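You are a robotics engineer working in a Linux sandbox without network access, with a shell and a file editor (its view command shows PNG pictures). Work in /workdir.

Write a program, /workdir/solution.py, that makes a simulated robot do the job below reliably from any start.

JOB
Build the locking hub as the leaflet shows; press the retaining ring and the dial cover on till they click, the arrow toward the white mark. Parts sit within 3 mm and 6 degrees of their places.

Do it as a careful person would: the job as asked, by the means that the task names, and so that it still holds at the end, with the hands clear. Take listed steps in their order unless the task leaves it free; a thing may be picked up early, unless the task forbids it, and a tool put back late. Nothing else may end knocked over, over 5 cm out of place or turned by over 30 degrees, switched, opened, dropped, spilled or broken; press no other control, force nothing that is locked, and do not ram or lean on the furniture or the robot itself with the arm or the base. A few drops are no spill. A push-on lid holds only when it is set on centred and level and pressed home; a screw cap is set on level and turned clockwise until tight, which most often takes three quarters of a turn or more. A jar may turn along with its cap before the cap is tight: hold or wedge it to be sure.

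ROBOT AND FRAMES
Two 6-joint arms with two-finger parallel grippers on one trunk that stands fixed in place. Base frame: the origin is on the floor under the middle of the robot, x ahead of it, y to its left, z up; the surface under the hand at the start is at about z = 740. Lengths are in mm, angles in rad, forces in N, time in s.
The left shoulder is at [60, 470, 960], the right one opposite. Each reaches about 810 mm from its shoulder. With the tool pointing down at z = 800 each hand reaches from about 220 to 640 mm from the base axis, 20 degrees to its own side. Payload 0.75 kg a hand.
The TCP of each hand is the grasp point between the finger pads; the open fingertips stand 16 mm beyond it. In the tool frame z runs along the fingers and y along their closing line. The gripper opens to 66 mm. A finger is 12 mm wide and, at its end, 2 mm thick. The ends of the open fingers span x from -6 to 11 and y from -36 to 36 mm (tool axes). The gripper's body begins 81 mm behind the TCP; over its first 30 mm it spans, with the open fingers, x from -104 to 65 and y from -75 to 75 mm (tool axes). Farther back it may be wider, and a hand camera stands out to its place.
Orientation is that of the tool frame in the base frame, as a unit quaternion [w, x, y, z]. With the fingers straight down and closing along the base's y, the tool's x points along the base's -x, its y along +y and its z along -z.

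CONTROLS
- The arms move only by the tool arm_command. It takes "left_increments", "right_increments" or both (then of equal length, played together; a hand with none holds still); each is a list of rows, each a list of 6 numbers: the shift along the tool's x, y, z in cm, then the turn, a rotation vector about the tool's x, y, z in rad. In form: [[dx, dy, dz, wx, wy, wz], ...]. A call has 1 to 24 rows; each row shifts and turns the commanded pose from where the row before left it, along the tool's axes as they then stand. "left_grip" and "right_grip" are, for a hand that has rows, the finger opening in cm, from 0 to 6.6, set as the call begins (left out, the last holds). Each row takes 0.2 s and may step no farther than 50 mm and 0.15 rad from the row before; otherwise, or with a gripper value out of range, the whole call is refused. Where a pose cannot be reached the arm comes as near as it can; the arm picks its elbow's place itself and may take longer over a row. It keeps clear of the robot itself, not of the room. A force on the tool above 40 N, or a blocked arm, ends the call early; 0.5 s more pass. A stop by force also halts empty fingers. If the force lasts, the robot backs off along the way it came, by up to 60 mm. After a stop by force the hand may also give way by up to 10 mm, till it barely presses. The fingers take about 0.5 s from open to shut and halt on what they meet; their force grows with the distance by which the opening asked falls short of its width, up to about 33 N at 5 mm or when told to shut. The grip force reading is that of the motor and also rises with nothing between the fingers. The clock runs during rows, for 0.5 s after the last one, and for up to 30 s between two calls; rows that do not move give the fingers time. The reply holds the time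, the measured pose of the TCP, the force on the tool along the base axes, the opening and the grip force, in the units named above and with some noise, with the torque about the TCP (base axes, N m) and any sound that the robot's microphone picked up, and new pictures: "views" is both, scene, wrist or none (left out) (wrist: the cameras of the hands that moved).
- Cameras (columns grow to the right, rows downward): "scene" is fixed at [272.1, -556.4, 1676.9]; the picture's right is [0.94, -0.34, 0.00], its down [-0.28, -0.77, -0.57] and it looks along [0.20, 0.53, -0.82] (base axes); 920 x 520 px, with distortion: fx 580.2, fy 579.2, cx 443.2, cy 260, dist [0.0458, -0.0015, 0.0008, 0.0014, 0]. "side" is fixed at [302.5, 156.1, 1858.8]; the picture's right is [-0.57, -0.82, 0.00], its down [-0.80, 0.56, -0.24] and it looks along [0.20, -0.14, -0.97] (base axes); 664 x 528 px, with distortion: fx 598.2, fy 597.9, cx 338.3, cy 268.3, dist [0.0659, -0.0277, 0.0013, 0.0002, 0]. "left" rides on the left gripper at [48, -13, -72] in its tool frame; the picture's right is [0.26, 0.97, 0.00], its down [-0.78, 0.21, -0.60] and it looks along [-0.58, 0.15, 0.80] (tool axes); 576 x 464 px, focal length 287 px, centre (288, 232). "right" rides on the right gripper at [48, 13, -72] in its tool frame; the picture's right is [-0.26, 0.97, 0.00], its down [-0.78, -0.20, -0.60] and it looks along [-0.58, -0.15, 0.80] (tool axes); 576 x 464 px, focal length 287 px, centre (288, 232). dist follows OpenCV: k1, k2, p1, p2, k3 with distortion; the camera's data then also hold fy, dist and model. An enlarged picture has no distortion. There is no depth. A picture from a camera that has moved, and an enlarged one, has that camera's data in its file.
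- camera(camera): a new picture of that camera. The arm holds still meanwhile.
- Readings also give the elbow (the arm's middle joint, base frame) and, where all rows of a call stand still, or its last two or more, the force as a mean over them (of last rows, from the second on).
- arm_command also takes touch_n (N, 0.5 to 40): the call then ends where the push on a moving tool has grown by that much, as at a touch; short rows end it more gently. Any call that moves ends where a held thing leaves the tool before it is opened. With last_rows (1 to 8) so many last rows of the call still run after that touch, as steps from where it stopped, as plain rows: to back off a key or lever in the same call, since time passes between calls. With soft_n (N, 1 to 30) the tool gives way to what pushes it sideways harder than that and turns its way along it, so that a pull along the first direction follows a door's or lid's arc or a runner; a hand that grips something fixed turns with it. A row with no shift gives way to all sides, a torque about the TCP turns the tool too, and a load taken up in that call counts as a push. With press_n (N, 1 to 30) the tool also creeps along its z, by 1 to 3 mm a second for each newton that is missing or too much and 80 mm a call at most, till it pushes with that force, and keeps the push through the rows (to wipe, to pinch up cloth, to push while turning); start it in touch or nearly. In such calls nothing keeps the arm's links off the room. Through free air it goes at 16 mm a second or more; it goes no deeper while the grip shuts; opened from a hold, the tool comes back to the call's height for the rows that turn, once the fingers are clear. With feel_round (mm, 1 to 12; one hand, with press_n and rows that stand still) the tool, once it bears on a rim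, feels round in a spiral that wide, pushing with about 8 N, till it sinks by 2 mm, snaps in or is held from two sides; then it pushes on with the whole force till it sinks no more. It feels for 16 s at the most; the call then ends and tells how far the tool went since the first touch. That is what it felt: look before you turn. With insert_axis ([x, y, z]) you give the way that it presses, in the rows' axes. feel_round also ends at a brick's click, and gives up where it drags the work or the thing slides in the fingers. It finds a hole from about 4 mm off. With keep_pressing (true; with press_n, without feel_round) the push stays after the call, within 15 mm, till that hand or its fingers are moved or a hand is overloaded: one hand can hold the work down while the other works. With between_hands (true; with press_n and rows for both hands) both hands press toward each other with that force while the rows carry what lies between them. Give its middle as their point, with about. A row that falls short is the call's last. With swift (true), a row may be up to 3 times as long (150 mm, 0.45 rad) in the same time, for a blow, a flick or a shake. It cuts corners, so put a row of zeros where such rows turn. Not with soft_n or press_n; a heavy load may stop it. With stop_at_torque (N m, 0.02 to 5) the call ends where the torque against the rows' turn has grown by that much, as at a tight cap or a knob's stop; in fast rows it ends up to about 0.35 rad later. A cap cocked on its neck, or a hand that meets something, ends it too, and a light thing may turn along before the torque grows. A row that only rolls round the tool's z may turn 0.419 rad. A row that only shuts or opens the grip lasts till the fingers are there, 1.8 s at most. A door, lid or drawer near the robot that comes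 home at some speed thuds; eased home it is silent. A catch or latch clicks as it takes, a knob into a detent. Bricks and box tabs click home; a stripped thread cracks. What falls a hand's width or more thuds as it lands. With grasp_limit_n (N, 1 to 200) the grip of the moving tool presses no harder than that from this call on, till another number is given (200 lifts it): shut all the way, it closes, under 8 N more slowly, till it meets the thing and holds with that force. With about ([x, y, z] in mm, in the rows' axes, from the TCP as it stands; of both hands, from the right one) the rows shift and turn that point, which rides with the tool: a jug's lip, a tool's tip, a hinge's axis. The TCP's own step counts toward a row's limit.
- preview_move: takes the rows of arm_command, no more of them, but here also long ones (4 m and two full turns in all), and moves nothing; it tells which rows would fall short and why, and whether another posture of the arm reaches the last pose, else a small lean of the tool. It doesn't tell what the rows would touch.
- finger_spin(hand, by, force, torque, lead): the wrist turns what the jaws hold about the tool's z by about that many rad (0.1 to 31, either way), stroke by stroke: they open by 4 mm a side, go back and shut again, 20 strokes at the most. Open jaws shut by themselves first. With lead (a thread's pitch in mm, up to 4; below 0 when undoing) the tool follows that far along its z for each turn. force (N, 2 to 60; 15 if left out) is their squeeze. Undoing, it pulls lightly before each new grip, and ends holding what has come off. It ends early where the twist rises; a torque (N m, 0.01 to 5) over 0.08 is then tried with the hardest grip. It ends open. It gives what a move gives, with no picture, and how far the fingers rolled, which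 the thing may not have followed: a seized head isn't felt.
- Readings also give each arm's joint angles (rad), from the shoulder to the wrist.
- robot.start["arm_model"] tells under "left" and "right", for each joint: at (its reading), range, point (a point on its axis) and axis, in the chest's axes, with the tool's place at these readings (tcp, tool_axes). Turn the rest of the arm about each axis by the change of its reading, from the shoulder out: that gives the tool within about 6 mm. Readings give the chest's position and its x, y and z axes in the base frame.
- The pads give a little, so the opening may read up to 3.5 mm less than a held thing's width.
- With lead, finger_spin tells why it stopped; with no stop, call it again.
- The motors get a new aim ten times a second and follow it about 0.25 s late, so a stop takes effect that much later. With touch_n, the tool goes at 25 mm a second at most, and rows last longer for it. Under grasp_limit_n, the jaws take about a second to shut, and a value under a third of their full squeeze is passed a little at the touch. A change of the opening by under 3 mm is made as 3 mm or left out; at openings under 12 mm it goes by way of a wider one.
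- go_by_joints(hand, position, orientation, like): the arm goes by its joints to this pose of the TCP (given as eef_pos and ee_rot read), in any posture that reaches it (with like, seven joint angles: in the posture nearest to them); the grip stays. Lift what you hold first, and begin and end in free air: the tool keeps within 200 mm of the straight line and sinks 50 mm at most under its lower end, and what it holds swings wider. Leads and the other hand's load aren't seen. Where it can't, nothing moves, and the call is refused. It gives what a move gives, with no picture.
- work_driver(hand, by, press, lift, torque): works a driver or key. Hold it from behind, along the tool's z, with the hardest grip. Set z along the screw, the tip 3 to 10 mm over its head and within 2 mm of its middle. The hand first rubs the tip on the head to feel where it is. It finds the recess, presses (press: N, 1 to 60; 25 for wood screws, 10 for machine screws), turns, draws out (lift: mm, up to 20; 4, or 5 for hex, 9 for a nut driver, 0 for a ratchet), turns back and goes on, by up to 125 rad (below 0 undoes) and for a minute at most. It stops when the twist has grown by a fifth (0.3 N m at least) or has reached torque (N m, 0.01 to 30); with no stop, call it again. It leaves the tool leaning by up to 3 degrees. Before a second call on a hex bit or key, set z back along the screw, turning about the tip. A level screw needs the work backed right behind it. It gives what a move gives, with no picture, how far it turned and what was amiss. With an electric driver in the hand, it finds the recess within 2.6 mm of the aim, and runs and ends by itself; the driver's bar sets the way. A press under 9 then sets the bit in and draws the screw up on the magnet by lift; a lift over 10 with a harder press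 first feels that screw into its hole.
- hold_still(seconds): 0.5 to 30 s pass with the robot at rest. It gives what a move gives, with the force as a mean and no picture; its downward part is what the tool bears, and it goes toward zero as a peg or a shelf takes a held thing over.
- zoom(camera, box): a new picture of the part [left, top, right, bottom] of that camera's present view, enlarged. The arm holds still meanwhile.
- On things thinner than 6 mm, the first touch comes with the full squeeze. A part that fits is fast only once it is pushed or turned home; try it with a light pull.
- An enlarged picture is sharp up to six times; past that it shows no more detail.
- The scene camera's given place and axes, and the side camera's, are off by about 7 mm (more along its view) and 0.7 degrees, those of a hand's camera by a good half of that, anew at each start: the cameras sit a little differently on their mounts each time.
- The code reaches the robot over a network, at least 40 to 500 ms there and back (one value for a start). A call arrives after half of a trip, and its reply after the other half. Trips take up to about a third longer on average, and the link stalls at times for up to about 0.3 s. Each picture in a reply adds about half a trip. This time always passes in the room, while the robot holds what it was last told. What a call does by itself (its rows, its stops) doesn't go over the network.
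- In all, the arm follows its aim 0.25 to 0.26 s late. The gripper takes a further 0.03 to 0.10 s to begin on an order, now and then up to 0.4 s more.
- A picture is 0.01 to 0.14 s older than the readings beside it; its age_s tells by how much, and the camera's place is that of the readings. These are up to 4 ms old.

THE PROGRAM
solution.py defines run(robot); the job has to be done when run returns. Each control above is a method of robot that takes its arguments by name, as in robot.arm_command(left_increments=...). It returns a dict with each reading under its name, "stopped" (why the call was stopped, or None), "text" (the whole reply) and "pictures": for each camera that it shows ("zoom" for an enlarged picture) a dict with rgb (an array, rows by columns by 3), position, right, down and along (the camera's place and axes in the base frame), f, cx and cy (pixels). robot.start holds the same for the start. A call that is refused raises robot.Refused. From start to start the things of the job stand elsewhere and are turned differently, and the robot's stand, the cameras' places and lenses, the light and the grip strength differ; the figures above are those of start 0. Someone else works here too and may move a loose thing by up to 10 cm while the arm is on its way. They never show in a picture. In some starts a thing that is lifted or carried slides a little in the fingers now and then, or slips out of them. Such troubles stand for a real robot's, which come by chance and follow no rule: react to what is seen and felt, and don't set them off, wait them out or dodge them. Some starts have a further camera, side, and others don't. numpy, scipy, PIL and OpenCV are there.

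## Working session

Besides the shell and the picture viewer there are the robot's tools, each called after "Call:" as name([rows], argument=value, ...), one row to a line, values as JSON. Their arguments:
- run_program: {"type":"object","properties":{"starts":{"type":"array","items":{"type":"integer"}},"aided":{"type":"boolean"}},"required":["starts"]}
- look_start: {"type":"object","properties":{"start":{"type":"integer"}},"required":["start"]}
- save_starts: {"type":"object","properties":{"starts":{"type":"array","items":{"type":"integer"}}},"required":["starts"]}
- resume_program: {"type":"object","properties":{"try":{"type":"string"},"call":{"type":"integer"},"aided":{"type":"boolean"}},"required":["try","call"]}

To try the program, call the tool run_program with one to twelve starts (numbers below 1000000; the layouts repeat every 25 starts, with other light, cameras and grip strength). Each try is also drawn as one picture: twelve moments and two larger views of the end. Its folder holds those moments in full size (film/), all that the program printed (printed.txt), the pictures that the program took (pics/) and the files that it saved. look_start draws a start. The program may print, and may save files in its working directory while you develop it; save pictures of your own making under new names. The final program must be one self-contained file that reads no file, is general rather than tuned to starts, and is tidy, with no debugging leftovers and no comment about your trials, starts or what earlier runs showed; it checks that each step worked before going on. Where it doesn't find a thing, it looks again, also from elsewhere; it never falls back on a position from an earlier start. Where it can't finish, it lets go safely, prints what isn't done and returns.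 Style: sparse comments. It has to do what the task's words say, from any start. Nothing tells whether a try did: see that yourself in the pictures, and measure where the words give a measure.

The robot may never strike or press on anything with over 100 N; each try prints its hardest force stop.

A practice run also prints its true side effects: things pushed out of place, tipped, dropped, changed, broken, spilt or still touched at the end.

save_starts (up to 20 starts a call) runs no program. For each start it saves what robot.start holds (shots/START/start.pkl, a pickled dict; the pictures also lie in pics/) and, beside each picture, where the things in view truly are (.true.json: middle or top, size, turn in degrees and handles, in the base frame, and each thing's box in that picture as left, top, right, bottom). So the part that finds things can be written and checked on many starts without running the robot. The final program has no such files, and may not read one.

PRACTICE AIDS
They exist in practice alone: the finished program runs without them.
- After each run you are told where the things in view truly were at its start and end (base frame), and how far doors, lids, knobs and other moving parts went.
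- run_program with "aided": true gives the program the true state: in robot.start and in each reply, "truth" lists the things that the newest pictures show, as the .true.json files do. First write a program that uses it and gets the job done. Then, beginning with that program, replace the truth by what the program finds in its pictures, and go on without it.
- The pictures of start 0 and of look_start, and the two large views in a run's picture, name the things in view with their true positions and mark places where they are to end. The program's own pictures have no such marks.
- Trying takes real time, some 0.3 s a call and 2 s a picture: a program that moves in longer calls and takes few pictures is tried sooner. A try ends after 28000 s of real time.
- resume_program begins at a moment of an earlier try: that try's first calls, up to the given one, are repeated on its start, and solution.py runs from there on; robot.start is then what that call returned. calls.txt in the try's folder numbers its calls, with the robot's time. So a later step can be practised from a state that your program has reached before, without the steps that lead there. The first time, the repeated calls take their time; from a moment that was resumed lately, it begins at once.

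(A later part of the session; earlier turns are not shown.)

Call:
run_program(starts=[1046,1047,1048,1049,1050,1051,1052,1053,1054,1055,1056,1057])

```text
start 1046: the program ran to its end; ended at 677 s after 435 calls; force stops 0; side effects: none; picture: runs/072_start1046/film.png
truly, at the start (base frame, mm): thrust washer middle [524.0, 119.0, 762.0], turned -87.0 degrees; drive gear middle [597.0, 255.0, 753.0], turned -153.0 degrees; return spring middle [289.0, -71.0, 747.0], turned 90.0 degrees; dial spring middle [421.0, 63.0, 746.0], turned -16.0 degrees; clutch ring middle [348.0, -253.0, 746.0], turned -82.0 degrees; cam cup middle [373.0, -360.0, 753.0], turned 6.0 degrees; retaining ring middle [529.0, 29.0, 762.0], turned -87.0 degrees; dial cover middle [706.0, -542.0, 766.0], turned -54.0 degrees; parts board middle [581.0, 77.0, 750.0], turned -87.0 degrees
truly, at the end (base frame, mm): thrust washer middle [560.0, -150.0, 797.0], turned -157.0 degrees; drive gear middle [560.0, -150.0, 812.0], turned 150.0 degrees; return spring middle [560.0, -150.0, 802.0], turned 61.0 degrees; dial spring middle [560.0, -149.0, 843.0], turned -30.0 degrees; clutch ring middle [560.0, -150.0, 815.0], turned -150.0 degrees; retaining ring middle [560.0, -150.0, 828.0], turned -135.0 degrees; dial cover middle [560.0, -150.0, 848.0], turned -90.0 degrees

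start 1047: the program ran to its end; ended at 800 s after 481 calls; force stops 0; side effects: none; picture: runs/072_start1047/film.png
truly, at the start (base frame, mm): thrust washer middle [549.0, 282.0, 762.0], turned -81.0 degrees; drive gear middle [336.0, 12.0, 753.0], turned -92.0 degrees; return spring middle [713.0, 281.0, 757.0], turned 64.0 degrees; dial spring middle [400.0, -115.0, 746.0], turned -136.0 degrees; clutch ring middle [542.0, -272.0, 746.0], turned -146.0 degrees; cam cup middle [548.0, -443.0, 753.0], turned -115.0 degrees; retaining ring middle [563.0, 193.0, 762.0], turned -81.0 degrees; dial cover middle [307.0, -150.0, 766.0], turned 178.0 degrees
truly, at the end (base frame, mm): thrust washer middle [560.0, -50.0, 797.0], turned -119.0 degrees; drive gear middle [560.0, -50.0, 812.0], turned -90.0 degrees; return spring middle [560.0, -50.0, 802.0], turned 1.0 degrees; clutch ring middle [560.0, -50.0, 815.0], turned -150.0 degrees; cam cup middle [560.0, -50.0, 834.0], turned -38.0 degrees; retaining ring middle [560.0, -50.0, 828.0], turned -149.0 degrees; dial cover middle [560.0, -50.0, 848.0], turned -89.0 degrees; parts board middle [610.0, 247.0, 750.0], turned -81.0 degrees

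start 1048: the program ran to its end; ended at 607 s after 484 calls; force stops 1, the hardest at 40 N; side effects: none; picture: runs/072_start1048/film.png
truly, at the start (base frame, mm): thrust washer middle [463.0, 167.0, 762.0], turned -86.0 degrees; drive gear middle [699.0, 117.0, 753.0], turned -115.0 degrees; return spring middle [378.0, -42.0, 747.0], turned 2.0 degrees; dial spring middle [673.0, -346.0, 746.0], turned -165.0 degrees; clutch ring middle [368.0, -161.0, 746.0], turned -111.0 degrees; cam cup middle [431.0, -442.0, 753.0], turned 52.0 degrees; retaining ring middle [469.0, 77.0, 762.0], turned -86.0 degrees; dial cover middle [619.0, -476.0, 766.0], turned 40.0 degrees; parts board middle [521.0, 126.0, 750.0], turned -86.0 degrees
truly, at the end (base frame, mm): thrust washer middle [560.0, -150.0, 797.0], turned -160.0 degrees; drive gear middle [560.0, -150.0, 812.0], turned -90.0 degrees; return spring middle [560.0, -148.0, 802.0], turned -13.0 degrees; dial spring middle [558.0, -150.0, 843.0], turned -140.0 degrees; clutch ring middle [560.0, -150.0, 815.0], turned -90.0 degrees; cam cup middle [559.0, -150.0, 834.0], turned 100.0 degrees; retaining ring middle [560.0, -150.0, 828.0], turned -139.0 degrees; dial cover middle [560.0, -150.0, 848.0], turned -90.0 degrees
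Trying again: the retaining ring is not in the fingers.

start 1049: the program ran to its end; ended at 673 s after 534 calls; force stops 0; side effects: none; picture: runs/072_start1049/film.png
truly, at the start (base frame, mm): thrust washer middle [554.0, 168.0, 762.0], turned -83.0 degrees; drive gear middle [718.0, 142.0, 763.0], turned 70.0 degrees; return spring middle [326.0, -12.0, 747.0], turned 125.0 degrees; dial spring middle [379.0, -107.0, 746.0], turned -16.0 degrees; clutch ring middle [386.0, -303.0, 746.0], turned -173.0 degrees; cam cup middle [510.0, -412.0, 753.0], turned -78.0 degrees; retaining ring middle [564.0, 78.0, 762.0], turned -83.0 degrees; dial cover middle [675.0, -473.0, 766.0], turned 15.0 degrees
truly, at the end (base frame, mm): thrust washer middle [560.0, -150.0, 797.0], turned -118.0 degrees; drive gear middle [560.0, -150.0, 812.0], turned 91.0 degrees; return spring middle [559.0, -150.0, 802.0], turned 104.0 degrees; dial spring middle [559.0, -151.0, 843.0], turned -19.0 degrees; clutch ring middle [560.0, -150.0, 815.0], turned 150.0 degrees; cam cup middle [560.0, -150.0, 834.0], turned -67.0 degrees; retaining ring middle [560.0, -150.0, 828.0], turned -170.0 degrees; dial cover middle [560.0, -150.0, 848.0], turned -90.0 degrees
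Trying again: the thrust washer has slipped.
Trying again: the thrust washer is not in the fingers.

start 1050: the program ran to its end; ended at 746 s after 500 calls; force stops 0; side effects: none; picture: runs/072_start1050/film.png
truly, at the start (base frame, mm): thrust washer middle [539.0, 275.0, 762.0], turned -65.0 degrees; drive gear middle [576.0, 365.0, 759.0], turned -170.0 degrees; return spring middle [374.0, -3.0, 747.0], turned -129.0 degrees; dial spring middle [412.0, -87.0, 746.0], turned -127.0 degrees; clutch ring middle [498.0, -266.0, 746.0], turned 100.0 degrees; cam cup middle [380.0, -301.0, 753.0], turned -125.0 degrees; retaining ring middle [577.0, 193.0, 762.0], turned -65.0 degrees; dial cover middle [652.0, -325.0, 766.0], turned -162.0 degrees; parts board middle [608.0, 257.0, 750.0], turned -65.0 degrees
truly, at the end (base frame, mm): thrust washer middle [560.0, -49.0, 797.0], turned -149.0 degrees; drive gear middle [560.0, -50.0, 812.0], turned 150.0 degrees; return spring middle [561.0, -50.0, 802.0], turned -138.0 degrees; clutch ring middle [559.0, -50.0, 815.0], turned 90.0 degrees; cam cup middle [560.0, -50.0, 834.0], turned -170.0 degrees; retaining ring middle [560.0, -50.0, 828.0], turned -171.0 degrees; dial cover middle [560.0, -50.0, 848.0], turned -89.0 degrees; parts board middle [608.0, 257.0, 750.0], turned -65.0 degrees

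start 1051: the program ran to its end; ended at 699 s after 472 calls; force stops 0; side effects: none; picture: runs/072_start1051/film.png
truly, at the start (base frame, mm): thrust washer middle [538.0, 194.0, 762.0], turned -122.0 degrees; drive gear middle [413.0, -60.0, 753.0], turned -6.0 degrees; return spring middle [602.0, 124.0, 757.0], turned -60.0 degrees; dial spring middle [414.0, -241.0, 746.0], turned -20.0 degrees; clutch ring middle [640.0, -363.0, 746.0], turned -23.0 degrees; cam cup middle [333.0, -391.0, 753.0], turned -8.0 degrees; retaining ring middle [491.0, 117.0, 762.0], turned -122.0 degrees; dial cover middle [617.0, -504.0, 766.0], turned 25.0 degrees; parts board middle [562.0, 127.0, 750.0], turned -122.0 degrees
truly, at the end (base frame, mm): thrust washer middle [560.0, -150.0, 797.0], turned -175.0 degrees; drive gear middle [560.0, -150.0, 812.0], turned -30.0 degrees; return spring middle [561.0, -150.0, 802.0], turned -86.0 degrees; dial spring middle [559.0, -149.0, 843.0], turned -15.0 degrees; clutch ring middle [560.0, -150.0, 815.0], turned -30.0 degrees; cam cup middle [560.0, -150.0, 834.0], turned -32.0 degrees; retaining ring middle [560.0, -150.0, 828.0], turned -146.0 degrees; dial cover middle [560.0, -150.0, 848.0], turned -91.0 degrees

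start 1052: the program ran to its end; ended at 712 s after 486 calls; force stops 0; side effects: none; picture: runs/072_start1052/film.png
truly, at the start (base frame, mm): thrust washer middle [485.0, 193.0, 762.0], turned -111.0 degrees; drive gear middle [638.0, 89.0, 759.0], turned -133.0 degrees; return spring middle [365.0, -49.0, 747.0], turned 149.0 degrees; dial spring middle [453.0, -337.0, 746.0], turned 101.0 degrees; clutch ring middle [590.0, -312.0, 746.0], turned -13.0 degrees; cam cup middle [355.0, -214.0, 753.0], turned 49.0 degrees; retaining ring middle [453.0, 109.0, 762.0], turned -111.0 degrees; dial cover middle [537.0, -441.0, 766.0], turned 73.0 degrees; parts board middle [521.0, 131.0, 750.0], turned -111.0 degrees
truly, at the end (base frame, mm): thrust washer middle [560.0, -150.0, 797.0], turned -170.0 degrees; drive gear middle [560.0, -150.0, 812.0], turned 150.0 degrees; return spring middle [558.0, -149.0, 802.0], turned 127.0 degrees; dial spring middle [559.0, -150.0, 843.0], turned 125.0 degrees; clutch ring middle [560.0, -150.0, 815.0], turned 29.0 degrees; retaining ring middle [560.0, -150.0, 828.0], turned 170.0 degrees; dial cover middle [560.0, -150.0, 848.0], turned -89.0 degrees; parts board middle [521.0, 131.0, 750.0], turned -111.0 degrees
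Trying again: the drive gear is not where it was.

start 1053: the program ran to its end; ended at 457 s after 410 calls; force stops 0; side effects: none; picture: runs/072_start1053/film.png
truly, at the start (base frame, mm): thrust washer middle [523.0, 71.0, 762.0], turned -83.0 degrees; drive gear middle [406.0, -128.0, 753.0], turned 116.0 degrees; return spring middle [353.0, 12.0, 747.0], turned -168.0 degrees; dial spring middle [523.0, -398.0, 746.0], turned 65.0 degrees; clutch ring middle [345.0, -238.0, 746.0], turned 179.0 degrees; cam cup middle [606.0, -485.0, 753.0], turned 164.0 degrees; retaining ring middle [534.0, -18.0, 762.0], turned -83.0 degrees; dial cover middle [405.0, -434.0, 766.0], turned -98.0 degrees; parts board middle [583.0, 33.0, 750.0], turned -83.0 degrees
truly, at the end (base frame, mm): thrust washer middle [560.0, -250.0, 797.0], turned -147.0 degrees; drive gear middle [560.0, -250.0, 812.0], turned 90.0 degrees; return spring middle [559.0, -250.0, 802.0], turned 148.0 degrees; dial spring middle [559.0, -251.0, 843.0], turned 81.0 degrees; clutch ring middle [560.0, -249.0, 815.0], turned 151.0 degrees; cam cup middle [560.0, -250.0, 834.0], turned -180.0 degrees; retaining ring middle [560.0, -250.0, 828.0], turned -75.0 degrees; dial cover middle [560.0, -250.0, 848.0], turned -90.0 degrees

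start 1054: the program ran to its end; ended at 769 s after 533 calls; force stops 0; side effects: none; picture: runs/072_start1054/film.png
truly, at the start (base frame, mm): thrust washer middle [505.0, 244.0, 762.0], turned -87.0 degrees; drive gear middle [378.0, 22.0, 753.0], turned -101.0 degrees; return spring middle [679.0, 237.0, 755.0], turned 79.0 degrees; dial spring middle [324.0, -343.0, 746.0], turned 118.0 degrees; clutch ring middle [522.0, -273.0, 746.0], turned -159.0 degrees; cam cup middle [328.0, -188.0, 753.0], turned 54.0 degrees; retaining ring middle [510.0, 155.0, 762.0], turned -87.0 degrees; dial cover middle [701.0, -312.0, 766.0], turned 91.0 degrees; parts board middle [563.0, 203.0, 750.0], turned -87.0 degrees
truly, at the end (base frame, mm): thrust washer middle [560.0, -50.0, 797.0], turned -151.0 degrees; drive gear middle [560.0, -50.0, 812.0], turned -90.0 degrees; return spring middle [559.0, -50.0, 802.0], turned -80.0 degrees; dial spring middle [560.0, -50.0, 843.0], turned 61.0 degrees; clutch ring middle [560.0, -50.0, 815.0], turned -150.0 degrees; cam cup middle [560.0, -50.0, 834.0], turned -1.0 degrees; retaining ring middle [560.0, -50.0, 828.0], turned -148.0 degrees; dial cover middle [560.0, -50.0, 848.0], turned -90.0 degrees; parts board middle [563.0, 203.0, 750.0], turned -87.0 degrees

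start 1055: the program ran to its end; ended at 693 s after 477 calls; force stops 0; side effects: none; picture: runs/072_start1055/film.png
truly, at the start (base frame, mm): thrust washer middle [461.0, 218.0, 762.0], turned -65.0 degrees; drive gear middle [662.0, 199.0, 761.0], turned 129.0 degrees; return spring middle [355.0, 4.0, 747.0], turned -169.0 degrees; dial spring middle [368.0, -238.0, 746.0], turned 57.0 degrees; clutch ring middle [640.0, -336.0, 746.0], turned -153.0 degrees; cam cup middle [347.0, -129.0, 753.0], turned 129.0 degrees; retaining ring middle [499.0, 136.0, 762.0], turned -65.0 degrees; dial cover middle [456.0, -375.0, 766.0], turned 138.0 degrees; parts board middle [530.0, 200.0, 750.0], turned -65.0 degrees
truly, at the end (base frame, mm): thrust washer middle [560.0, -100.0, 797.0], turned -176.0 degrees; drive gear middle [560.0, -100.0, 812.0], turned 150.0 degrees; return spring middle [560.0, -99.0, 802.0], turned 175.0 degrees; dial spring middle [559.0, -101.0, 843.0], turned 103.0 degrees; clutch ring middle [560.0, -100.0, 815.0], turned -151.0 degrees; cam cup middle [559.0, -101.0, 834.0], turned 100.0 degrees; retaining ring middle [560.0, -100.0, 828.0], turned -139.0 degrees; dial cover middle [560.0, -100.0, 848.0], turned -90.0 degrees; parts board middle [529.0, 202.0, 750.0], turned -65.0 degrees

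start 1056: the program ran to its end; ended at 548 s after 433 calls; force stops 0; side effects: none; picture: runs/072_start1056/film.png
truly, at the start (base frame, mm): thrust washer middle [426.0, 168.0, 762.0], turned -84.0 degrees; drive gear middle [496.0, 215.0, 763.0], turned -9.0 degrees; return spring middle [404.0, -171.0, 747.0], turned -51.0 degrees; dial spring middle [500.0, -499.0, 746.0], turned 70.0 degrees; clutch ring middle [672.0, -354.0, 746.0], turned 54.0 degrees; cam cup middle [346.0, -330.0, 753.0], turned -74.0 degrees; retaining ring middle [436.0, 79.0, 762.0], turned -84.0 degrees; dial cover middle [508.0, -371.0, 766.0], turned -118.0 degrees; parts board middle [486.0, 129.0, 750.0], turned -84.0 degrees
truly, at the end (base frame, mm): thrust washer middle [560.0, -150.0, 797.0], turned -164.0 degrees; drive gear middle [560.0, -150.0, 812.0], turned -90.0 degrees; return spring middle [560.0, -150.0, 802.0], turned -69.0 degrees; dial spring middle [559.0, -150.0, 843.0], turned 97.0 degrees; clutch ring middle [561.0, -150.0, 815.0], turned 90.0 degrees; cam cup middle [560.0, -150.0, 834.0], turned -106.0 degrees; retaining ring middle [560.0, -150.0, 828.0], turned -74.0 degrees; dial cover middle [560.0, -150.0, 848.0], turned -90.0 degrees; parts board middle [486.0, 129.0, 750.0], turned -84.0 degrees

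start 1057: the program ran to its end; ended at 932 s after 604 calls; force stops 1, the hardest at 40 N; side effects: none; picture: runs/072_start1057/film.png
truly, at the start (base frame, mm): thrust washer middle [467.0, 229.0, 762.0], turned -87.0 degrees; drive gear middle [406.0, 143.0, 760.0], turned 2.0 degrees; return spring middle [664.0, 148.0, 752.0], turned 119.0 degrees; dial spring middle [326.0, 29.0, 746.0], turned -53.0 degrees; clutch ring middle [589.0, -293.0, 746.0], turned 37.0 degrees; cam cup middle [445.0, -265.0, 753.0], turned -178.0 degrees; retaining ring middle [472.0, 139.0, 762.0], turned -87.0 degrees; dial cover middle [550.0, -443.0, 766.0], turned 157.0 degrees; parts board middle [525.0, 187.0, 750.0], turned -87.0 degrees
truly, at the end (base frame, mm): thrust washer middle [560.0, -50.0, 797.0], turned -175.0 degrees; drive gear middle [560.0, -49.0, 812.0], turned -29.0 degrees; return spring middle [562.0, -51.0, 802.0], turned -148.0 degrees; dial spring middle [560.0, -49.0, 843.0], turned -79.0 degrees; clutch ring middle [560.0, -50.0, 815.0], turned 30.0 degrees; cam cup middle [559.0, -49.0, 834.0], turned 158.0 degrees; retaining ring middle [560.0, -50.0, 828.0], turned -155.0 degrees; dial cover middle [560.0, -50.0, 848.0], turned -89.0 degrees; parts board middle [525.0, 187.0, 750.0], turned -87.0 degrees
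Trying again: the dial cover is not home.
```

View /workdir/runs/072_start1046/film.png

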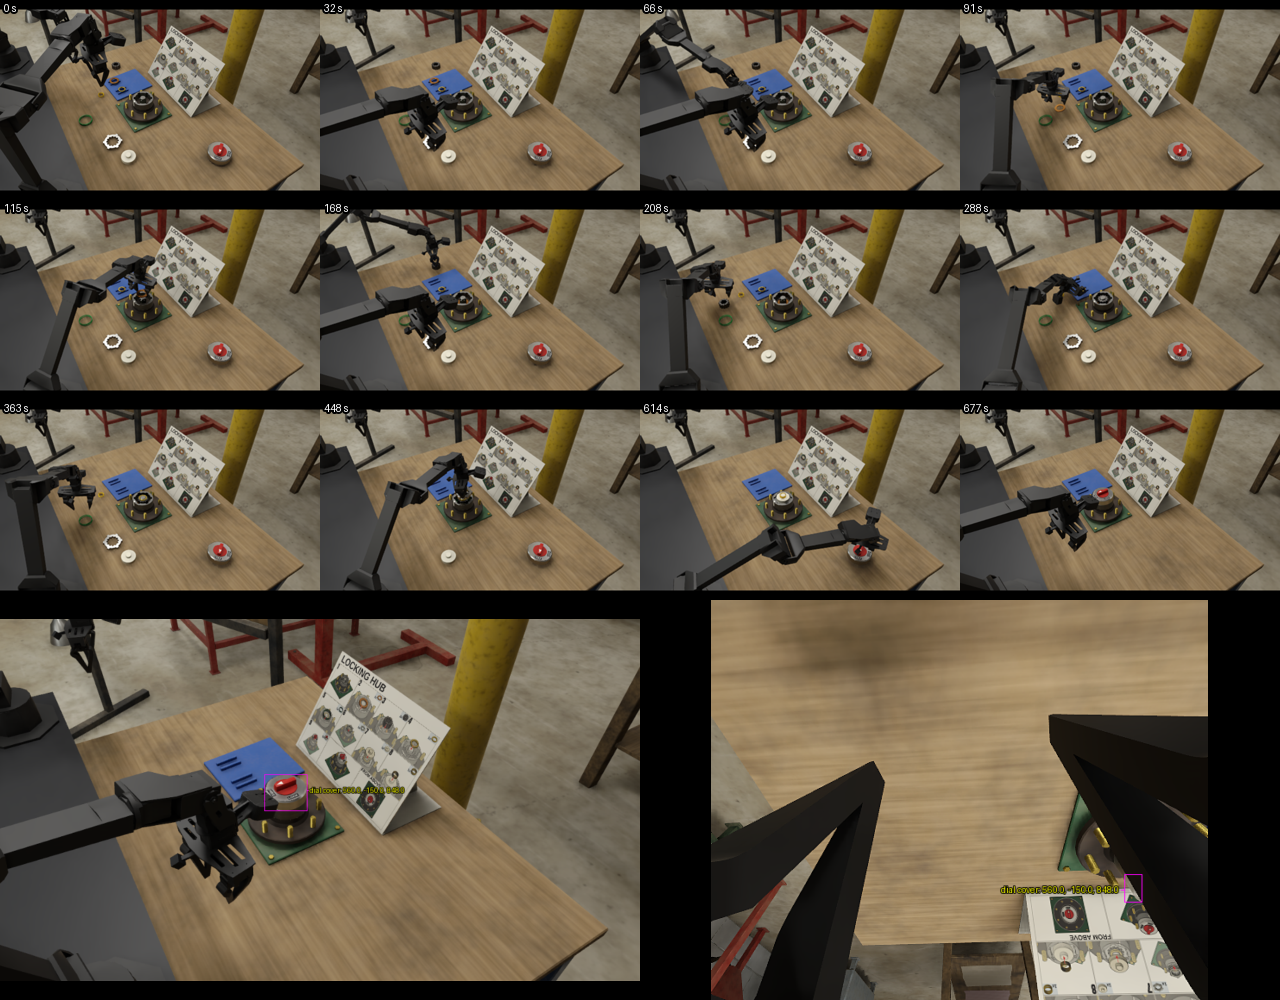

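```bash
cd /workdir/runs && ls 072_start1048 072_start1048/film && head -5 072_start1048/calls.txt && for r in 071_start1041 072_start1048 072_start1057; do echo == $r; grep -n -i "stop" $r/calls.txt | head -20; cat $r/printed.txt; done
```

```text
072_start1048:
calls.txt
film
film.png
pics
printed.txt
solution.py

072_start1048/film:
00_0s.png
01_28s.png
02_54s.png
03_89s.png
04_117s.png
05_150s.png
06_190s.png
07_241s.png
08_299s.png
09_413s.png
10_515s.png
11_607s.png
1 5.4 s arm_command
2 6.4 s arm_command
3 11.8 s arm_command
4 12.5 s arm_command
5 12.6 s zoom
== 071_start1041
Trying again: the retaining ring is not in the fingers.
Trying again: the retaining ring is not where it was.
Trying again: the clutch ring is not in the fingers.
== 072_start1048
Trying again: the retaining ring is not in the fingers.
== 072_start1057
Trying again: the dial cover is not home.
```

```bash
cd /workdir/runs && for r in 072_start1047 072_start1050 072_start1052 072_start1057; do echo == $r; ls $r/film | tr '\n' ' '; echo; ls $r/pics | grep png | tail -22 | tr '\n' ' '; echo; done; cd /workdir/dev && sed -n 1,400p src/p5.py
```

```text
== 072_start1047
00_0s.png 01_43s.png 02_66s.png 03_103s.png 04_145s.png 05_181s.png 06_264s.png 07_327s.png 08_454s.png 09_624s.png 10_693s.png 11_800s.png 
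427_zoom.png 432_zoom.png 434_zoom.png 435_zoom.png 438_zoom.png 441_zoom.png 449_zoom.png 452_zoom.png 455_zoom.png 460_zoom.png 468_zoom.png 474_zoom.png 476_zoom.png 479_zoom.png 483_zoom.png 487_zoom.png 495_zoom.png 498_zoom.png 501_zoom.png 511_zoom.png 524_zoom.png 531_zoom.png 
== 072_start1050
00_0s.png 01_35s.png 02_68s.png 03_96s.png 04_125s.png 05_181s.png 06_228s.png 07_325s.png 08_402s.png 09_501s.png 10_695s.png 11_746s.png 
430_zoom.png 437_zoom.png 440_zoom.png 444_zoom.png 450_zoom.png 459_zoom.png 464_zoom.png 467_zoom.png 470_zoom.png 474_zoom.png 483_zoom.png 486_zoom.png 499_zoom.png 502_zoom.png 505_zoom.png 509_zoom.png 518_zoom.png 521_zoom.png 523_zoom.png 527_zoom.png 537_zoom.png 547_zoom.png 
== 072_start1052
00_0s.png 01_33s.png 02_68s.png 03_93s.png 04_118s.png 05_173s.png 06_222s.png 07_312s.png 08_386s.png 09_477s.png 10_651s.png 11_712s.png 
426_zoom.png 434_zoom.png 439_zoom.png 441_zoom.png 444_zoom.png 448_zoom.png 456_zoom.png 459_zoom.png 461_zoom.png 466_zoom.png 475_zoom.png 480_zoom.png 482_zoom.png 485_zoom.png 489_zoom.png 496_zoom.png 506_zoom.png 509_zoom.png 512_zoom.png 515_zoom.png 525_zoom.png 534_zoom.png 
== 072_start1057
00_0s.png 01_48s.png 02_70s.png 03_110s.png 04_170s.png 05_219s.png 06_309s.png 07_388s.png 08_540s.png 09_741s.png 10_824s.png 11_932s.png 
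496_zoom.png 500_zoom.png 503_zoom.png 509_zoom.png 517_zoom.png 520_zoom.png 523_zoom.png 526_zoom.png 538_zoom.png 554_zoom.png 570_zoom.png 599_zoom.png 602_zoom.png 605_zoom.png 609_zoom.png 612_zoom.png 620_zoom.png 623_zoom.png 625_zoom.png 630_zoom.png 643_zoom.png 654_zoom.png 


FIELDS = [(x, y) for x in (370, 630) for y in (-440, -100, 240)]
RETRIES = [(0, 0, 0), (0, 0, 0), (0.8, 0, 1.5), (-0.8, 0, -1.5), (0, 0.8, -1.5), (0, -0.8, 1.5)]
EASIEST_FIRST = (COVER, RETURN_SPRING, WASHER, RING, DIAL_SPRING, CUP, CLUTCH, GEAR)
SWINGS = (0, 0.5, -0.5)


class Scout(Planner):
    """Finds the hub and the parts."""

    def __init__(self, robot):
        super().__init__({side: Hand(robot, side) for side in ('left', 'right')}, make_parts())
        self.robot, self.right = robot, self.hands['right']
        self.done = []
        self.camera_errors = {}

    def park(self, hand, aside=-0.1):
        home = hand.facing(hand.shoulder + (230, aside * hand.shoulder[1], 30), 0)
        if norm(hand.offset(home)) > 40:
            self.travel(hand, home)

    def use(self, hand):
        for other in self.hands.values():
            if other is not hand:
                self.park(other)

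    def peer(self, hand, at, distance, swing=0.0):
        """Brings the open hand to where its camera looks down on a point."""
        lean = np.interp(norm(at[:2] - hand.shoulder[:2]), (400, 750), (-5 * DEG, 25 * DEG))
        self.use(hand)
        self.travel(hand, hand.facing(at, lean, swing) @ pose((12, 0, -distance)))
        if hand.width < 65:
            hand.grip(66)

    def fixed_views(self):
        """Views of the table from the fixed cameras, each with the middle of the field that it covers."""
        cameras = [name for name in ('side', 'scene') if name in self.robot.start['pictures']]
        for aside in (-0.1, 0.35):
            for hand in self.hands.values():
                self.park(hand, aside)
            for name in cameras:
                whole = self.robot.start['pictures'][name]
                error, table, views = pose(self.camera_errors.get(name, (0, 0, 0))), table_colour(whole), []
                for x, y in FIELDS:
                    corners = [(x + u, y + v, TABLE + z) for u in (-170, 170) for v in (-210, 210) for z in (0, 50)]
                    picture = self.robot.zoom(camera=name, box=View(whole).box(corners))['pictures']['zoom']
                    views.append((View(picture, error, table), (x, y)))
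                yield name, views

    def sweep(self, near=None):
        """Views of the table from the hands' cameras, row by row or outward from a place."""
        fields = [(x, y) for y in range(-520, 400, 150) for x in (360, 510, 660)]
        for x, y in fields if near is None else sorted(fields, key=lambda field: norm(near[:2, 3] - field)):
            hand = self.hands['left' if y > 0 else 'right']
            self.peer(hand, np.array([x - 60, y, TABLE]), 190)
            yield None, [(hand.look(), (x, y))]

    def genuine(self, view, shape, place):
        """Whether a find is the thing itself, and neither its picture on the leaflet nor something like it."""
        if shape is CUP:
            face = view.colours(place, np.vstack([circle(radius, 0)[:, :3] for radius in (17, 22, 27)])).sum(1)
            if len(face) < 20 or np.percentile(face, 12) < 0.45 * np.percentile(face, 70):
                return False
        if shape is HUB or abs(apply(inv(self.hub), place[:3, 3])[:2]).max() < 125:
            return True
        if place[2, 3] < TABLE + shape.height - 20 or view.bare_share(shape, place) < 0.28:
            return False
        if shape in (RING, DIAL_SPRING):
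            ring, spring = (view.locate(like, place, 6, (8, 8, 8, 0.12))[0] for like in (RING, DIAL_SPRING))
            return (ring > spring - 0.07) == (shape is RING)
        return True

    def spot(self, shape, height, views, taken=(), doubted=()):
        """The place of a shape in some views, if it shows there."""
        leads = [(fit, view, guess) for view, field in views
                 for fit, guess in view.scan(shape, np.r_[field, height], (150, 190))
                 if all(norm(guess[:2, 3] - place[:2, 3]) > radius for place, radius in taken)]
        best = 0.4 if shape.period else 0.53, None
        for _, view, guess in sorted(leads, key=lambda lead: -lead[0] / (1 + (lead[2][0, 3] > 720)))[:20]:
            score, place = view.locate(shape, guess, 10, (5, 5, 3, 0.12))
            score -= 0.12 * sum(norm((place - other)[:2, 3]) < 20 for other in doubted)
            if score > best[0] and view.has_colour(shape, place) and self.genuine(view, shape, place):
                best = score, view.at_height(place, height)
            if best[0] > (0.55 if shape.period else 0.68):
                break
        return best[1]

    def rummage(self, part, view, field):
        """The place of a fallen part in a view, at any slant and on whatever it has come to lie."""
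        shape, best = part.shape, (0.52 if part.shape is COVER else 0.64, None)
        supports = np.vstack([self.posts(part), (*field, 2000, TABLE)])
        for guess in slants(pose((*field, TABLE + shape.height)), 0.45):
            for height in range(5, 100 if norm(self.hub[:2, 3] - field) < 220 else 30, 20):
                score, place = view.locate(shape, raised(guess, height), 125, (10, 10, 10, 0.2))
                score -= 0.12 * sum(norm((place - other)[:2, 3]) < 20 for other in part.doubted)
                if score > best[0] and clearance(shape.hull(place), supports) < 15:
                    if view.has_colour(shape, place) and self.genuine(view, shape, place):
                        best = score, place
        return best[1]

    def survey(self, outlooks, wanted):
        """Looks for all that has no known place, until the wanted parts are found."""
        for camera, views in outlooks:
            if self.hub is None or camera and camera not in self.camera_errors:
                self.anchor(camera, views)
            if self.hub is None:
                continue
            for part in sorted(self.parts, key=lambda part: EASIEST_FIRST.index(part.shape)):
                if part.place is None:
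                    taken = [(self.hub, 75)] + [(other.place, other.shape.radius) for other in self.others(part)]
                    height = TABLE + part.shape.height + (12 if part.shape.height < 6 else 3)
                    part.place = self.spot(part.shape, height, views, taken, part.doubted)
            if camera:
                self.map_board(views)
            if all(part.place is not None for part in wanted):
                return

    def find(self, part):
        self.survey(self.fixed_views(), [part])
        if part.place is None and part.let_go is None:
            self.survey(self.sweep(), [part])
        if part.place is None:
            for _, views in self.sweep(part.let_go):
                part.place = self.rummage(part, *views[0])
                if part.place is not None:
                    return
            raise Failed(f'the {part.name} was not found')

    def anchor(self, camera, views):
        """Finds the hub, and by it the error of a fixed camera."""
        seen = self.spot(HUB, TABLE + 87, views)
        if seen is not None and self.hub is None:
            self.measure_hub(seen)
        if seen is not None and self.hub is not None and camera:
            self.camera_errors[camera] = (*(self.hub - seen)[:2, 3], 0)
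            for view, _ in views:
                view.camera = pose(self.camera_errors[camera]) @ view.camera

    def map_board(self, views):
        posts = {tuple(post) for post in self.board}
        for view, field in views:
            image, known = view.plan(np.r_[field, TABLE + 10], (150, 180), 15)
            cells = np.argwhere(known & view.is_board(image))
            posts |= {(*(field + 15 * (cell - (10, 12))), 11, TABLE + 10) for cell in cells}
        self.board = np.array(sorted(posts)).reshape(-1, 4)

    def measure_hub(self, guess):
        """Finds the hub and its white mark from close by. The hub's x axis points at the mark."""
        hand = self.right
        for swing in SWINGS:
            self.peer(hand, guess[:3, 3] - (12, 0, 0), 110, swing)
            view = hand.look()
            score, place = view.locate(HUB, level(guess), 60, (15, 15, 15, 0.1), heights=(0, 8, -8))
            if score > 0.55:
                guess = hand.level_by(place, view)
                marked = max((guess @ spin(turn) for turn in sixths(0)), key=lambda m: whiteness(view, m))
                if whiteness(view, marked) > 25:
                    self.hub, self.hub_sag = marked, hand.sag
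                    return

    def stack(self):
        return [(part.shape, part.place) for part in self.done]

    def see_hub(self, view, hidden_by=(), least=0.45):
        """Measures the hub anew if enough of it is in sight."""
        shape = COVERED_HUB if any(other is COVER for other, _ in hidden_by) else STUDDED_HUB
        score, place = view.locate(shape, self.hub, 12, (5, 5, 5, 0.03), [*hidden_by, *self.stack()], turn=0.05)
        if score > least:
            self.hub = self.right.level_by(place, view)
            self.hub_sag = self.right.sag
        return score > least

    def seated(self, part):
        return self.hub @ pose((0, 0, part.seat), (0, 0, part.turns[0]))

    def see(self, hand, part, reach, turn=None):
        """Measures a part where it lies."""
        if not hand.overlooks(part.place):
            return
        view = hand.look(part.shape.hull(part.place, reach))
        afresh, wide = turn is None, reach > 20
        x, y, z = apply(inv(part.place), view.eye)
        tilt_shows = afresh or np.hypot(x, y) > 0.4 * z
        spread = (12, 12, 12, 0.12 * tilt_shows) if wide else (4, 4, 4, 0.04 * tilt_shows)
        score, place = 0.0, part.place
        for guess in [part.place] + [raised(part.place, 20), *slants(level(part.place), 0.2)] * afresh:
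            if score < (0.6 if part.shape.period else 0.8):
                found = view.locate(part.shape, guess, reach, spread, turn=turn, heights=(0, 8, -8) if wide else (0,))
                score, place = found if found[0] > score else (score, place)
        likely = not afresh or ((score > 0.72 or view.has_colour(part.shape, place))
                                and self.genuine(view, part.shape, place))
        crowded = any(norm((other.place - place)[:3, 3]) < 25 for other in self.others(part))
        if score < (0.64 if crowded and afresh else 0.5) or not likely:
            part.doubted += [part.place] * afresh
            part.place = None
            raise Again(f'the {part.name} is not where it was')
        if part.shape is COVER and afresh:
            place = view.locate(DIAL, place, 2, (0.3, 0.3, 0.3, 0.002))[1]
        place = hand.level_by(place, view) if tilt(place) < (7 if wide else 3) * DEG else place
        if part.shape in (WASHER, RING) and afresh:
            score, rails = view.locate(RAILS, raised(place, -part.shape.height), 3, (1, 1, 0.5, 0.005),
                                       [(part.shape, place)])
            part.ways = ACROSS_RAILS if score > 0.15 and rails[2, 3] > TABLE + 7 else ANY_WAY
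            place = place @ spin(heading(inv(place) @ rails))
        part.place = place

    def see_neighbours(self, hand, part):
        for other in self.others(part):
            gap = norm((other.place - part.place)[:2, 3]) - other.shape.radius - part.shape.radius
            if other not in self.done and gap < 45:
                view = hand.look(other.shape.hull(other.place, 20))
                score, place = view.locate(other.shape, other.place, 20, (8, 8, 8, 0.1), [(part.shape, part.place)])
                other.place = place if score > 0.55 else other.place

    def see_held(self, hand, view):
        part, grip = hand.held
        others = [(HUB, self.hub)] + self.stack()
        score, place = view.locate(part.shape, hand.at @ grip, 4, (2, 2, 2, 0.05), others, turn=0.06)
        if score < 0.6:
            for angle in (0, -0.2, 0.2, -0.4, 0.4):
                pivoted = hand.at @ pose((0, 0, 12), (0, angle, 0)) @ pose((0, 0, -12)) @ grip
                rival, there = view.locate(part.shape, pivoted, 10, (4, 4, 4, 0.1), others, turn=0.3)
                if rival - 0.12 > score:
                    score, place = rival - 0.12, there
        if score < 0.4:
            raise Again(f'the {part.name} has slipped')
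        hand.held = part, inv(hand.at) @ place

    def see_seat(self, part):
        """Where a part lies in the hub, relative to its seat; None if it isn't seen there."""
        hand, part.place = self.right, None
        for swing in SWINGS:
            self.peer(hand, self.hub[:3, 3], 70 + max(0, part.seat), swing)
            view = hand.look((STUDDED_HUB if part.shape is COVER else HUB).hull(self.hub, 15))
            if not self.see_hub(view, [(part.shape, self.seated(part))]):
                continue
            others, best = [(HUB, self.hub)] + self.stack(), 0.55
            for height in np.arange(0, part.entry - part.seat + 6, 5):
                guess = raised(self.seated(part), height)
                score, place = view.locate(part.shape, guess, 8, (3, 3, 3, 0.08), others, turn=0.1)
                if score > best and self.genuine(view, part.shape, place):
                    best, part.place = score, place
                if best > 0.7:
                    break
            if part.place is not None:
                return inv(self.seated(part)) @ part.place


class Job(Scout):
    def approach(self, part):
        """Looks at a part and brings a hand over it; gives the plan for it."""
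        hand = self.plan(part)[0]
        self.peer(hand, part.place[:3, 3], 100)
        self.see(hand, part, 50)
        self.see_neighbours(hand, part)
        for _ in range(3):
            hand, grasp, spot = self.plan(part)
            if grasp is None:
                raise Failed(f'the {part.name} is out of reach')
            self.use(hand)
            if part.shape is COVER and spot is None:
                # The cover will hide the hub, so that is measured first in the same posture.
                self.travel(hand, raised(self.hub, part.entry + 10) @ grasp)
                self.see_hub(hand.look(STUDDED_HUB.hull(self.hub)))
            expected = strain(hand, part.place @ grasp)
            back = np.interp(grasp[2, 0], (-0.8, -0.5), (45, 0))
            self.travel(hand, raised(part.place @ grasp, part.depth + 34 - back / 3) @ pose((0, 0, -back)))
            hand.grip(part.opening(grasp))
            self.see(hand, part, 45, 0.2)
            if strain(hand, part.place @ grasp) < expected + 8:
                break
        return hand, grasp, spot

    def pick(self, hand, part, grasp):
        def goal(height):
            return raised(part.place @ grasp, height)

        for _ in range(3):
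            hand.move(goal(part.depth + 15))
            if hand.descend(goal(part.depth + 7)):
                self.see(hand, part, 7, 0.05)
                hand.descend(goal(0), part.depth, 0.6 if part.span(grasp) > 60 else 1.0)
                self.see(hand, part, 4, 0.05)
            too_high = -hand.offset(goal(0))[2]
            if too_high > -3.3:
                break
        part.missed.append(hand.at[:3, 1])
        if too_high < (6 if part.shape.height < 6 else 4):
            hand.held = part, inv(hand.at) @ part.place
            hand.grip(0)
            if hand.width > 1 and abs(hand.width + 1.5 - part.span(grasp)) < 3.5:
                part.missed.pop()
                hand.rise(30)
                if hand.overlooks(hand.at @ hand.held[1]):
                    self.see_held(hand, hand.look(part.shape.hull(hand.at @ hand.held[1], 8)))
                return
            hand.release(part.opening(grasp))
        raise Again(f'the {part.name} was not gripped well')

    def put_down(self, hand, spot):
        part, grip = hand.held
        self.travel(hand, raised(spot, 40) @ inv(grip), raised(spot, 15) @ inv(grip))
        hand.descend(raised(spot, -20) @ inv(grip), firm=5)
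        height = (hand.at @ grip - spot)[2, 3]
        if height > (12 if hand.overlooks(hand.at @ grip) else 22):
            self.board = np.vstack([self.board, (*spot[:2, 3], part.shape.radius, TABLE + height)])
            raise Again(f'there is no room for the {part.name}')
        hand.release(part.opening(inv(grip)))
        hand.rise(35)
        part.place, part.missed = level(part.place), []
        part.ways = ANY_WAY if part.ways is ACROSS_RAILS else part.ways

    def set_aside(self, hand):
        part, grip = hand.held
        posts = self.posts(part)
        spots = [pose((x, y, TABLE + part.shape.height), (0, 0, turn))
                 for x, y in self.free_spots(part, posts) for turn in ANY_WAY]
        self.put_down(hand, min(spots, key=lambda spot: self.cost(hand, spot @ inv(grip), 66, posts)))

    def fetch(self, part):
        """Ends with the part in the right hand, held so that it can go in."""
        for _ in range(4):
            hand, grasp, spot = self.approach(part)
            self.pick(hand, part, grasp)
            if spot is None:
                return
            self.put_down(hand, spot)
        raise Again(f'the {part.name} was not brought to the hub')

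    def watch(self):
        """Measures the hub and the held part in one picture; gives the part's pose in the hub's frame."""
        hand = self.right
        part, grip = hand.held
        covering = part.shape is COVER
        hub = circle(100, -40) if covering else circle(55, 0)
        view = hand.look(np.vstack([apply(self.hub, hub[:, :3]), part.shape.hull(hand.at @ grip, 5)]))
        self.see_held(hand, view)
        self.see_hub(view, [(part.shape, hand.at @ hand.held[1])], 0.68 if covering else 0.45)
        return inv(self.hub) @ hand.at @ hand.held[1]

    def insert(self, part):
        hand = self.right
        turn = self.best_turn(part, inv(hand.held[1]))[1]
        hand.sag = self.hub_sag
        shift = np.eye(4)

        def goal(height):
            return self.hub @ pose((0, 0, height), (0, 0, turn)) @ shift @ inv(hand.held[1])

        self.travel(hand, goal(part.entry + 34))
        for x, y, twist in RETRIES:
            shift = pose((x, y, 0), (0, 0, twist * DEG))
            self.watch()
            if strain(hand, goal(part.entry)) > 40:
                break
            for _ in range(2):
                hand.move(goal(part.entry + 16))
                hand.descend(goal(part.entry + 7))
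                self.watch()
                if norm(rotvec(inv(hand.at) @ goal(0))) < 2 * DEG:
                    break
            hand.descend(goal(part.release), part.entry - part.release, firm=7.5)
            now = self.watch()
            if now[2, 3] < part.release + 3 and tilt(now) < 8 * DEG:
                if part.shape is COVER:
                    self.press()
                hand.release(hand.width + 6)
                return hand.rise(35)
            hand.rise(part.entry + 30 - now[2, 3])
        raise Again(f'the {part.name} does not go in')

    def push(self, part):
        """Presses a part down with the fingertips."""
        hand = self.right
        hand.grip(part.push)
        over = raised(self.hub, part.handle)
        grasp = min((part.grasp(way, lean) for way in ANY_WAY for lean in LEANS[LEANS >= 0]),
                    key=lambda g: strain(hand, raised(over, part.seat) @ g))
        tips = apply(grasp, [(x, 0, 16) for x in (-1.45, 8.1)])
        grasp = pose(-tips[tips[:, 2].argmin()]) @ grasp
        self.travel(hand, raised(over, max(0, (part.place - self.hub)[2, 3]) + 22) @ grasp)
        if part.shape is not COVER:
            self.see_hub(hand.look(HUB.hull(self.hub, 15)), [(part.shape, part.place)])
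        hand.descend(raised(self.hub, part.handle + part.seat - 4) @ grasp, 10, firm=8)
        if part.clicks:
            self.press()
        hand.rise(35)

    def press(self):
        hand = self.right
        for force in (10, 15, 20, 24, 28, 31, 34, 35):
            if hand.reply['stopped']:
                return
            if hand.clicked:
                break
            hand.press(force)
        hand.press(8)

    def is_home(self, part):
```

```bash
cd /workdir/dev && sed -n 400,520p src/p5.py; cat src/p1.py; cd /workdir && python3 - <<'E'
from PIL import Image
import glob
rows=[]
sel={'072_start1047':[438,455,460,468,474,531],'072_start1050':[450,459,470,474,483,547],'072_start1052':[426,434,444,448,456,534],'072_start1057':[526,538,554,570,630,654]}
W=Image.new('RGB',(6*260,4*210))
for j,(r,ids) in enumerate(sel.items()):
    for i,k in enumerate(ids):
        im=Image.open(f'runs/{r}/pics/{k}_zoom.png'); im.thumbnail((258,208)); W.paste(im,(i*260,j*210))
W.save('dev/m72.png')
E
```

```text
    def is_home(self, part):
        """Checks a part that is in the hub, and pushes it down if it sits too high."""
        if part.shape is RING and part.place is not None and not self.right.clicked:
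            self.push(part)
        for pushes in range(3):
            off = self.see_seat(part)
            if off is None or norm(off[:2, 3]) > 5:
                return False
            last = pushes == 2 or part.push is None
            level_with_seat = abs(off[2, 3]) < (3 if last else 2) and tilt(off) < (6 if last else 3) * DEG
            if level_with_seat and (self.right.clicked or not part.clicks):
                if part.shape is COVER and abs(heading(off)) > 6 * DEG:
                    raise Failed('the arrow does not point at the white mark')
                part.place = self.seated(part)
                return True
            if last:
                return False
            self.push(part)

    def recover(self):
        for hand in self.hands.values():
            if hand.tool[2, 3] < TABLE + 170:
                hand.rise(40)
            if hand.held:
                self.set_aside(hand)

    def fit(self, part):
        self.right.clicked = False
        for attempt in range(10):
            try:
                if attempt:
                    self.recover()
                if part.place is None and part.let_go is not None and norm((part.let_go - self.hub)[:2, 3]) < 80:
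                    if self.is_home(part):
                        return
                if part.place is None:
                    self.find(part)
                self.fetch(part)
                self.insert(part)
                if self.is_home(part):
                    return
                print(f'Trying again: the {part.name} is not home.')
            except Again as trouble:
                print(f'Trying again: {trouble}.')
        raise Failed(f'the {part.name} could not be fitted')

    def build(self):
        self.survey(self.fixed_views(), self.parts)
        if self.hub is None:
            self.survey(self.sweep(), self.parts)
        if self.hub is None:
            raise Failed('the hub and its white mark were not found')
        for part in self.parts[len(self.done):]:
            self.fit(part)
            self.done.append(part)

    def withdraw(self):
        """Sets down what is held and takes the hands away."""
        for _ in range(3):
            try:
                self.recover()
                for hand in self.hands.values():
                    self.park(hand)
                return
            except (Again, self.robot.Refused) as trouble:
                print(f'While withdrawing: {trouble}.')


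def whiteness(view, hub):
    """How much the white mark stands out on the hub's rim and side where this pose has it."""
    stripes = [[(r, 0, 0) for r in range(42, 48)]]
    if apply(inv(hub), view.eye)[0] > 60:
        stripes.append([(50, 0, -z) for z in range(3, 22, 2)])
    total = 0
    for stripe in stripes:
        colours = [view.colours(hub @ spin(angle), stripe) for angle in (0, 0.17, -0.17)]
        if min(map(len, colours)) > 2:
            middle, left, right = (np.median(c.min(1)) for c in colours)
            total += middle - max(left, right)
    return total


def run(robot):
    job = Job(robot)
    try:
        job.build()
    except (Failed, Again, robot.Refused) as trouble:
        print(f'Stopped: {trouble}. Not fitted:', ', '.join(part.name for part in job.parts[len(job.done):]))
    job.withdraw()

class Arm:
    """Kinematics and motion of one arm. Friction makes a joint trail its aim, so the aim is set ahead by that much."""

    AXES = (2, 1, 1, 0, 1, 0)
    STIFFNESS = np.array([80, 115, 150, 60, 60, 20]) * 1000.0
    FLANGE = pose(turn=(0, np.pi / 2, 0))

    def __init__(self, robot, side):
        self.robot, self.side = robot, side
        model = robot.start['arm_model'][side]
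        joints = np.array(model['point']) + robot.start['chest position']
        tcp = np.array(model['tcp']) + robot.start['chest position']
        self.shoulder = joints[1]
        self.links = (0, norm(joints[3] - joints[1]), norm(joints[5] - joints[3]), 0, norm(tcp - joints[5]), 0)
        self.clicked = False
        self.read(robot.start)
        self.aim = self.q.copy()

    def forward(self, q):
        """Tool pose, Jacobian and joint places."""
        m, axes, places = pose(self.shoulder), [], []
        for axis, angle, length in zip(self.AXES, q, self.links):
            axes.append(m[:3, axis])
            places.append(m[:3, 3])
            m = m @ pose(turn=np.eye(3)[axis] * angle) @ pose((length, 0, 0))
        axes, places = np.array(axes), np.array(places)
        return m @ self.FLANGE, np.vstack([np.cross(axes, m[:3, 3] - places).T, axes.T]), places

    def inverse(self, goal):
        """Joint angles for a tool pose; a pose that is too far gives a stretched elbow."""
        _, upper, fore, _, hand, _ = self.links
        d = goal[:3, 3] - hand * goal[:3, 2] - self.shoulder
        bend = np.arccos(np.clip((d @ d - upper ** 2 - fore ** 2) / (2 * upper * fore), -1, 1))
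        waist = np.arctan2(d[1], d[0])
        pitch = -np.arctan2(d[2], norm(d[:2])) - np.arctan2(fore * np.sin(bend), upper + fore * np.cos(bend))
        w = inv(spin(waist) @ pose(turn=(0, pitch + bend, 0))) @ goal @ self.FLANGE.T
        return np.array([waist, pitch, bend, np.arctan2(w[1, 0], -w[2, 0]), np.arccos(np.clip(w[0, 0], -1, 1)),
                         np.arctan2(w[0, 1], w[0, 2])])

    def read(self, reply):
        self.reply = reply
        w, x, y, z = reply[self.side + '_ee_rot']
        self.tool = pose(reply[self.side + '_eef_pos'], Rotation.from_quat([x, y, z, w]).as_rotvec())
        self.q = self.inverse(self.tool)
        self.width = reply[self.side + '_width']
        self.force = np.array(reply[self.side + '_ft_force'])
        sounds = ' '.join(line for line in reply['text'].split('\n') if line.startswith('heard'))
        self.clicked |= 'snap' in sounds or 'click' in sounds

    def lag(self, q, way):
        """How far the aim of each joint lies ahead of it while it moves in the given way."""
        radius = norm(self.forward(q)[2][4, :2] - self.shoulder[:2])
        lifting = 0.005 + 0.000063 * radius
        return way * np.array([0.003, 0.012 if way[1] > 0 else lifting, 0.008, 0.002, 0.006, 0.002])

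    def send(self, aims, grip=None, **options):
        rows, m = [], self.forward(self.aim)[0]
        for aim in aims:
            start, goal = m, self.forward(aim)[0]
            step = inv(start) @ goal
            longest = 48 if aim[2] > 0.62 and aim[4] > 0.5 else 12  # with a straight joint, speed reads as force
            count = int(max(norm(step[:3, 3]) / longest, norm(rotvec(step)) / 0.14)) + 1
            for i in range(1, count + 1):
                n = between(start, goal, i / count)
                step, m = inv(m) @ n, n
                rows.append(np.r_[step[:3, 3] / 10, rotvec(step)].tolist())
        if grip is not None:
            options[self.side + '_grip'] = float(np.clip(grip, 0, 66)) / 10
        self.aim = np.array(aims[-1])
        for i in range(0, len(rows), 24):
            self.read(self.robot.arm_command(**{self.side + '_increments': rows[i:i + 24]}, **options))
            if self.reply['stopped']:
                self.aim = self.q
                break

    def follow(self, path, **options):
        """Runs through joint positions in free air; where the joints end tells where their aim lies."""
        last, way, run, aims = self.q, np.zeros(6), np.zeros(6), []
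        for q in path:
            step = q - last
            now = np.where(abs(step) > 0.001, np.sign(step), way)
            run = run * (now == way) + abs(step)
            aims.append(q + np.where(now != 0, self.lag(q, now), self.aim - self.q))
            last, way = q, now
        self.send(aims, **options)
        if not self.reply['stopped']:
            lead = np.clip(self.aim - self.q, self.lag(last, -np.ones(6)), self.lag(last, np.ones(6)))
            self.aim = self.q + np.where(run > 0.02, self.lag(last, way), lead)

    def straight(self, start, goal, step=25):
        count = int(max(norm(goal[:3, 3] - start[:3, 3]), 250 * norm(rotvec(inv(start) @ goal))) / step) + 1
        return [self.inverse(between(start, goal, i / count)) for i in range(1, count + 1)]

    def line(self, *goals, step=25, **options):
        self.follow([q for a, b in zip((self.tool,) + goals, goals) for q in self.straight(a, b, step)], **options)

    def within_reach(self, goal, slack=5):
        """The pose, drawn back toward the shoulder if it lies too far."""
        d = goal[:3, 3] - self.links[4] * goal[:3, 2] - self.shoulder
        most = np.sqrt(max((self.links[1] + self.links[2] - slack) ** 2 - d[2] ** 2, 1))
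        return pose((*(d[:2] * min(0, most / norm(d[:2]) - 1)), 0)) @ goal

    def steer(self, aside, down):
        """A small step down and aside. The hand swings about the wrist, whose joints have the least friction."""
        hand = self.links[4] * self.tool[:3, 2]
        turn = np.cross(UP, (*aside, 0)) / hand[2]
        step = np.linalg.solve(self.forward(self.q)[1], np.r_[aside, np.cross(turn, hand)[2] - down, turn])
        aim = self.aim + step / max(1, abs(step).max() / 0.2)
        aim[1] = max(aim[1], self.q[1] + 0.004)
        self.send([(self.aim + aim) / 2, aim])

    def press(self, force):
        """Sets the aim ahead so that the tool pushes straight down with about this force."""
        missing = np.array([0, 0, force]) - self.mean_force()
        self.send([self.aim - self.forward(self.q)[1][:3].T @ (missing * (0.25, 0.25, 0.8)) / self.STIFFNESS] * 4)

    def mean_force(self):
        return np.array(self.reply.get(self.side + '_mean force', self.force))

    def grip(self, width, **options):
        self.send([self.aim], grip=width, **options)

    def facing(self, at, lean, swing=0.0):
        """Tool pose at a place, leaning away from the shoulder, with the camera on the near side."""
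        d = np.subtract(at, self.shoulder)
        return pose(at, (0, 0, np.arctan2(d[1], d[0]) + swing)) @ pose(turn=(0, np.pi - lean, 0))
```

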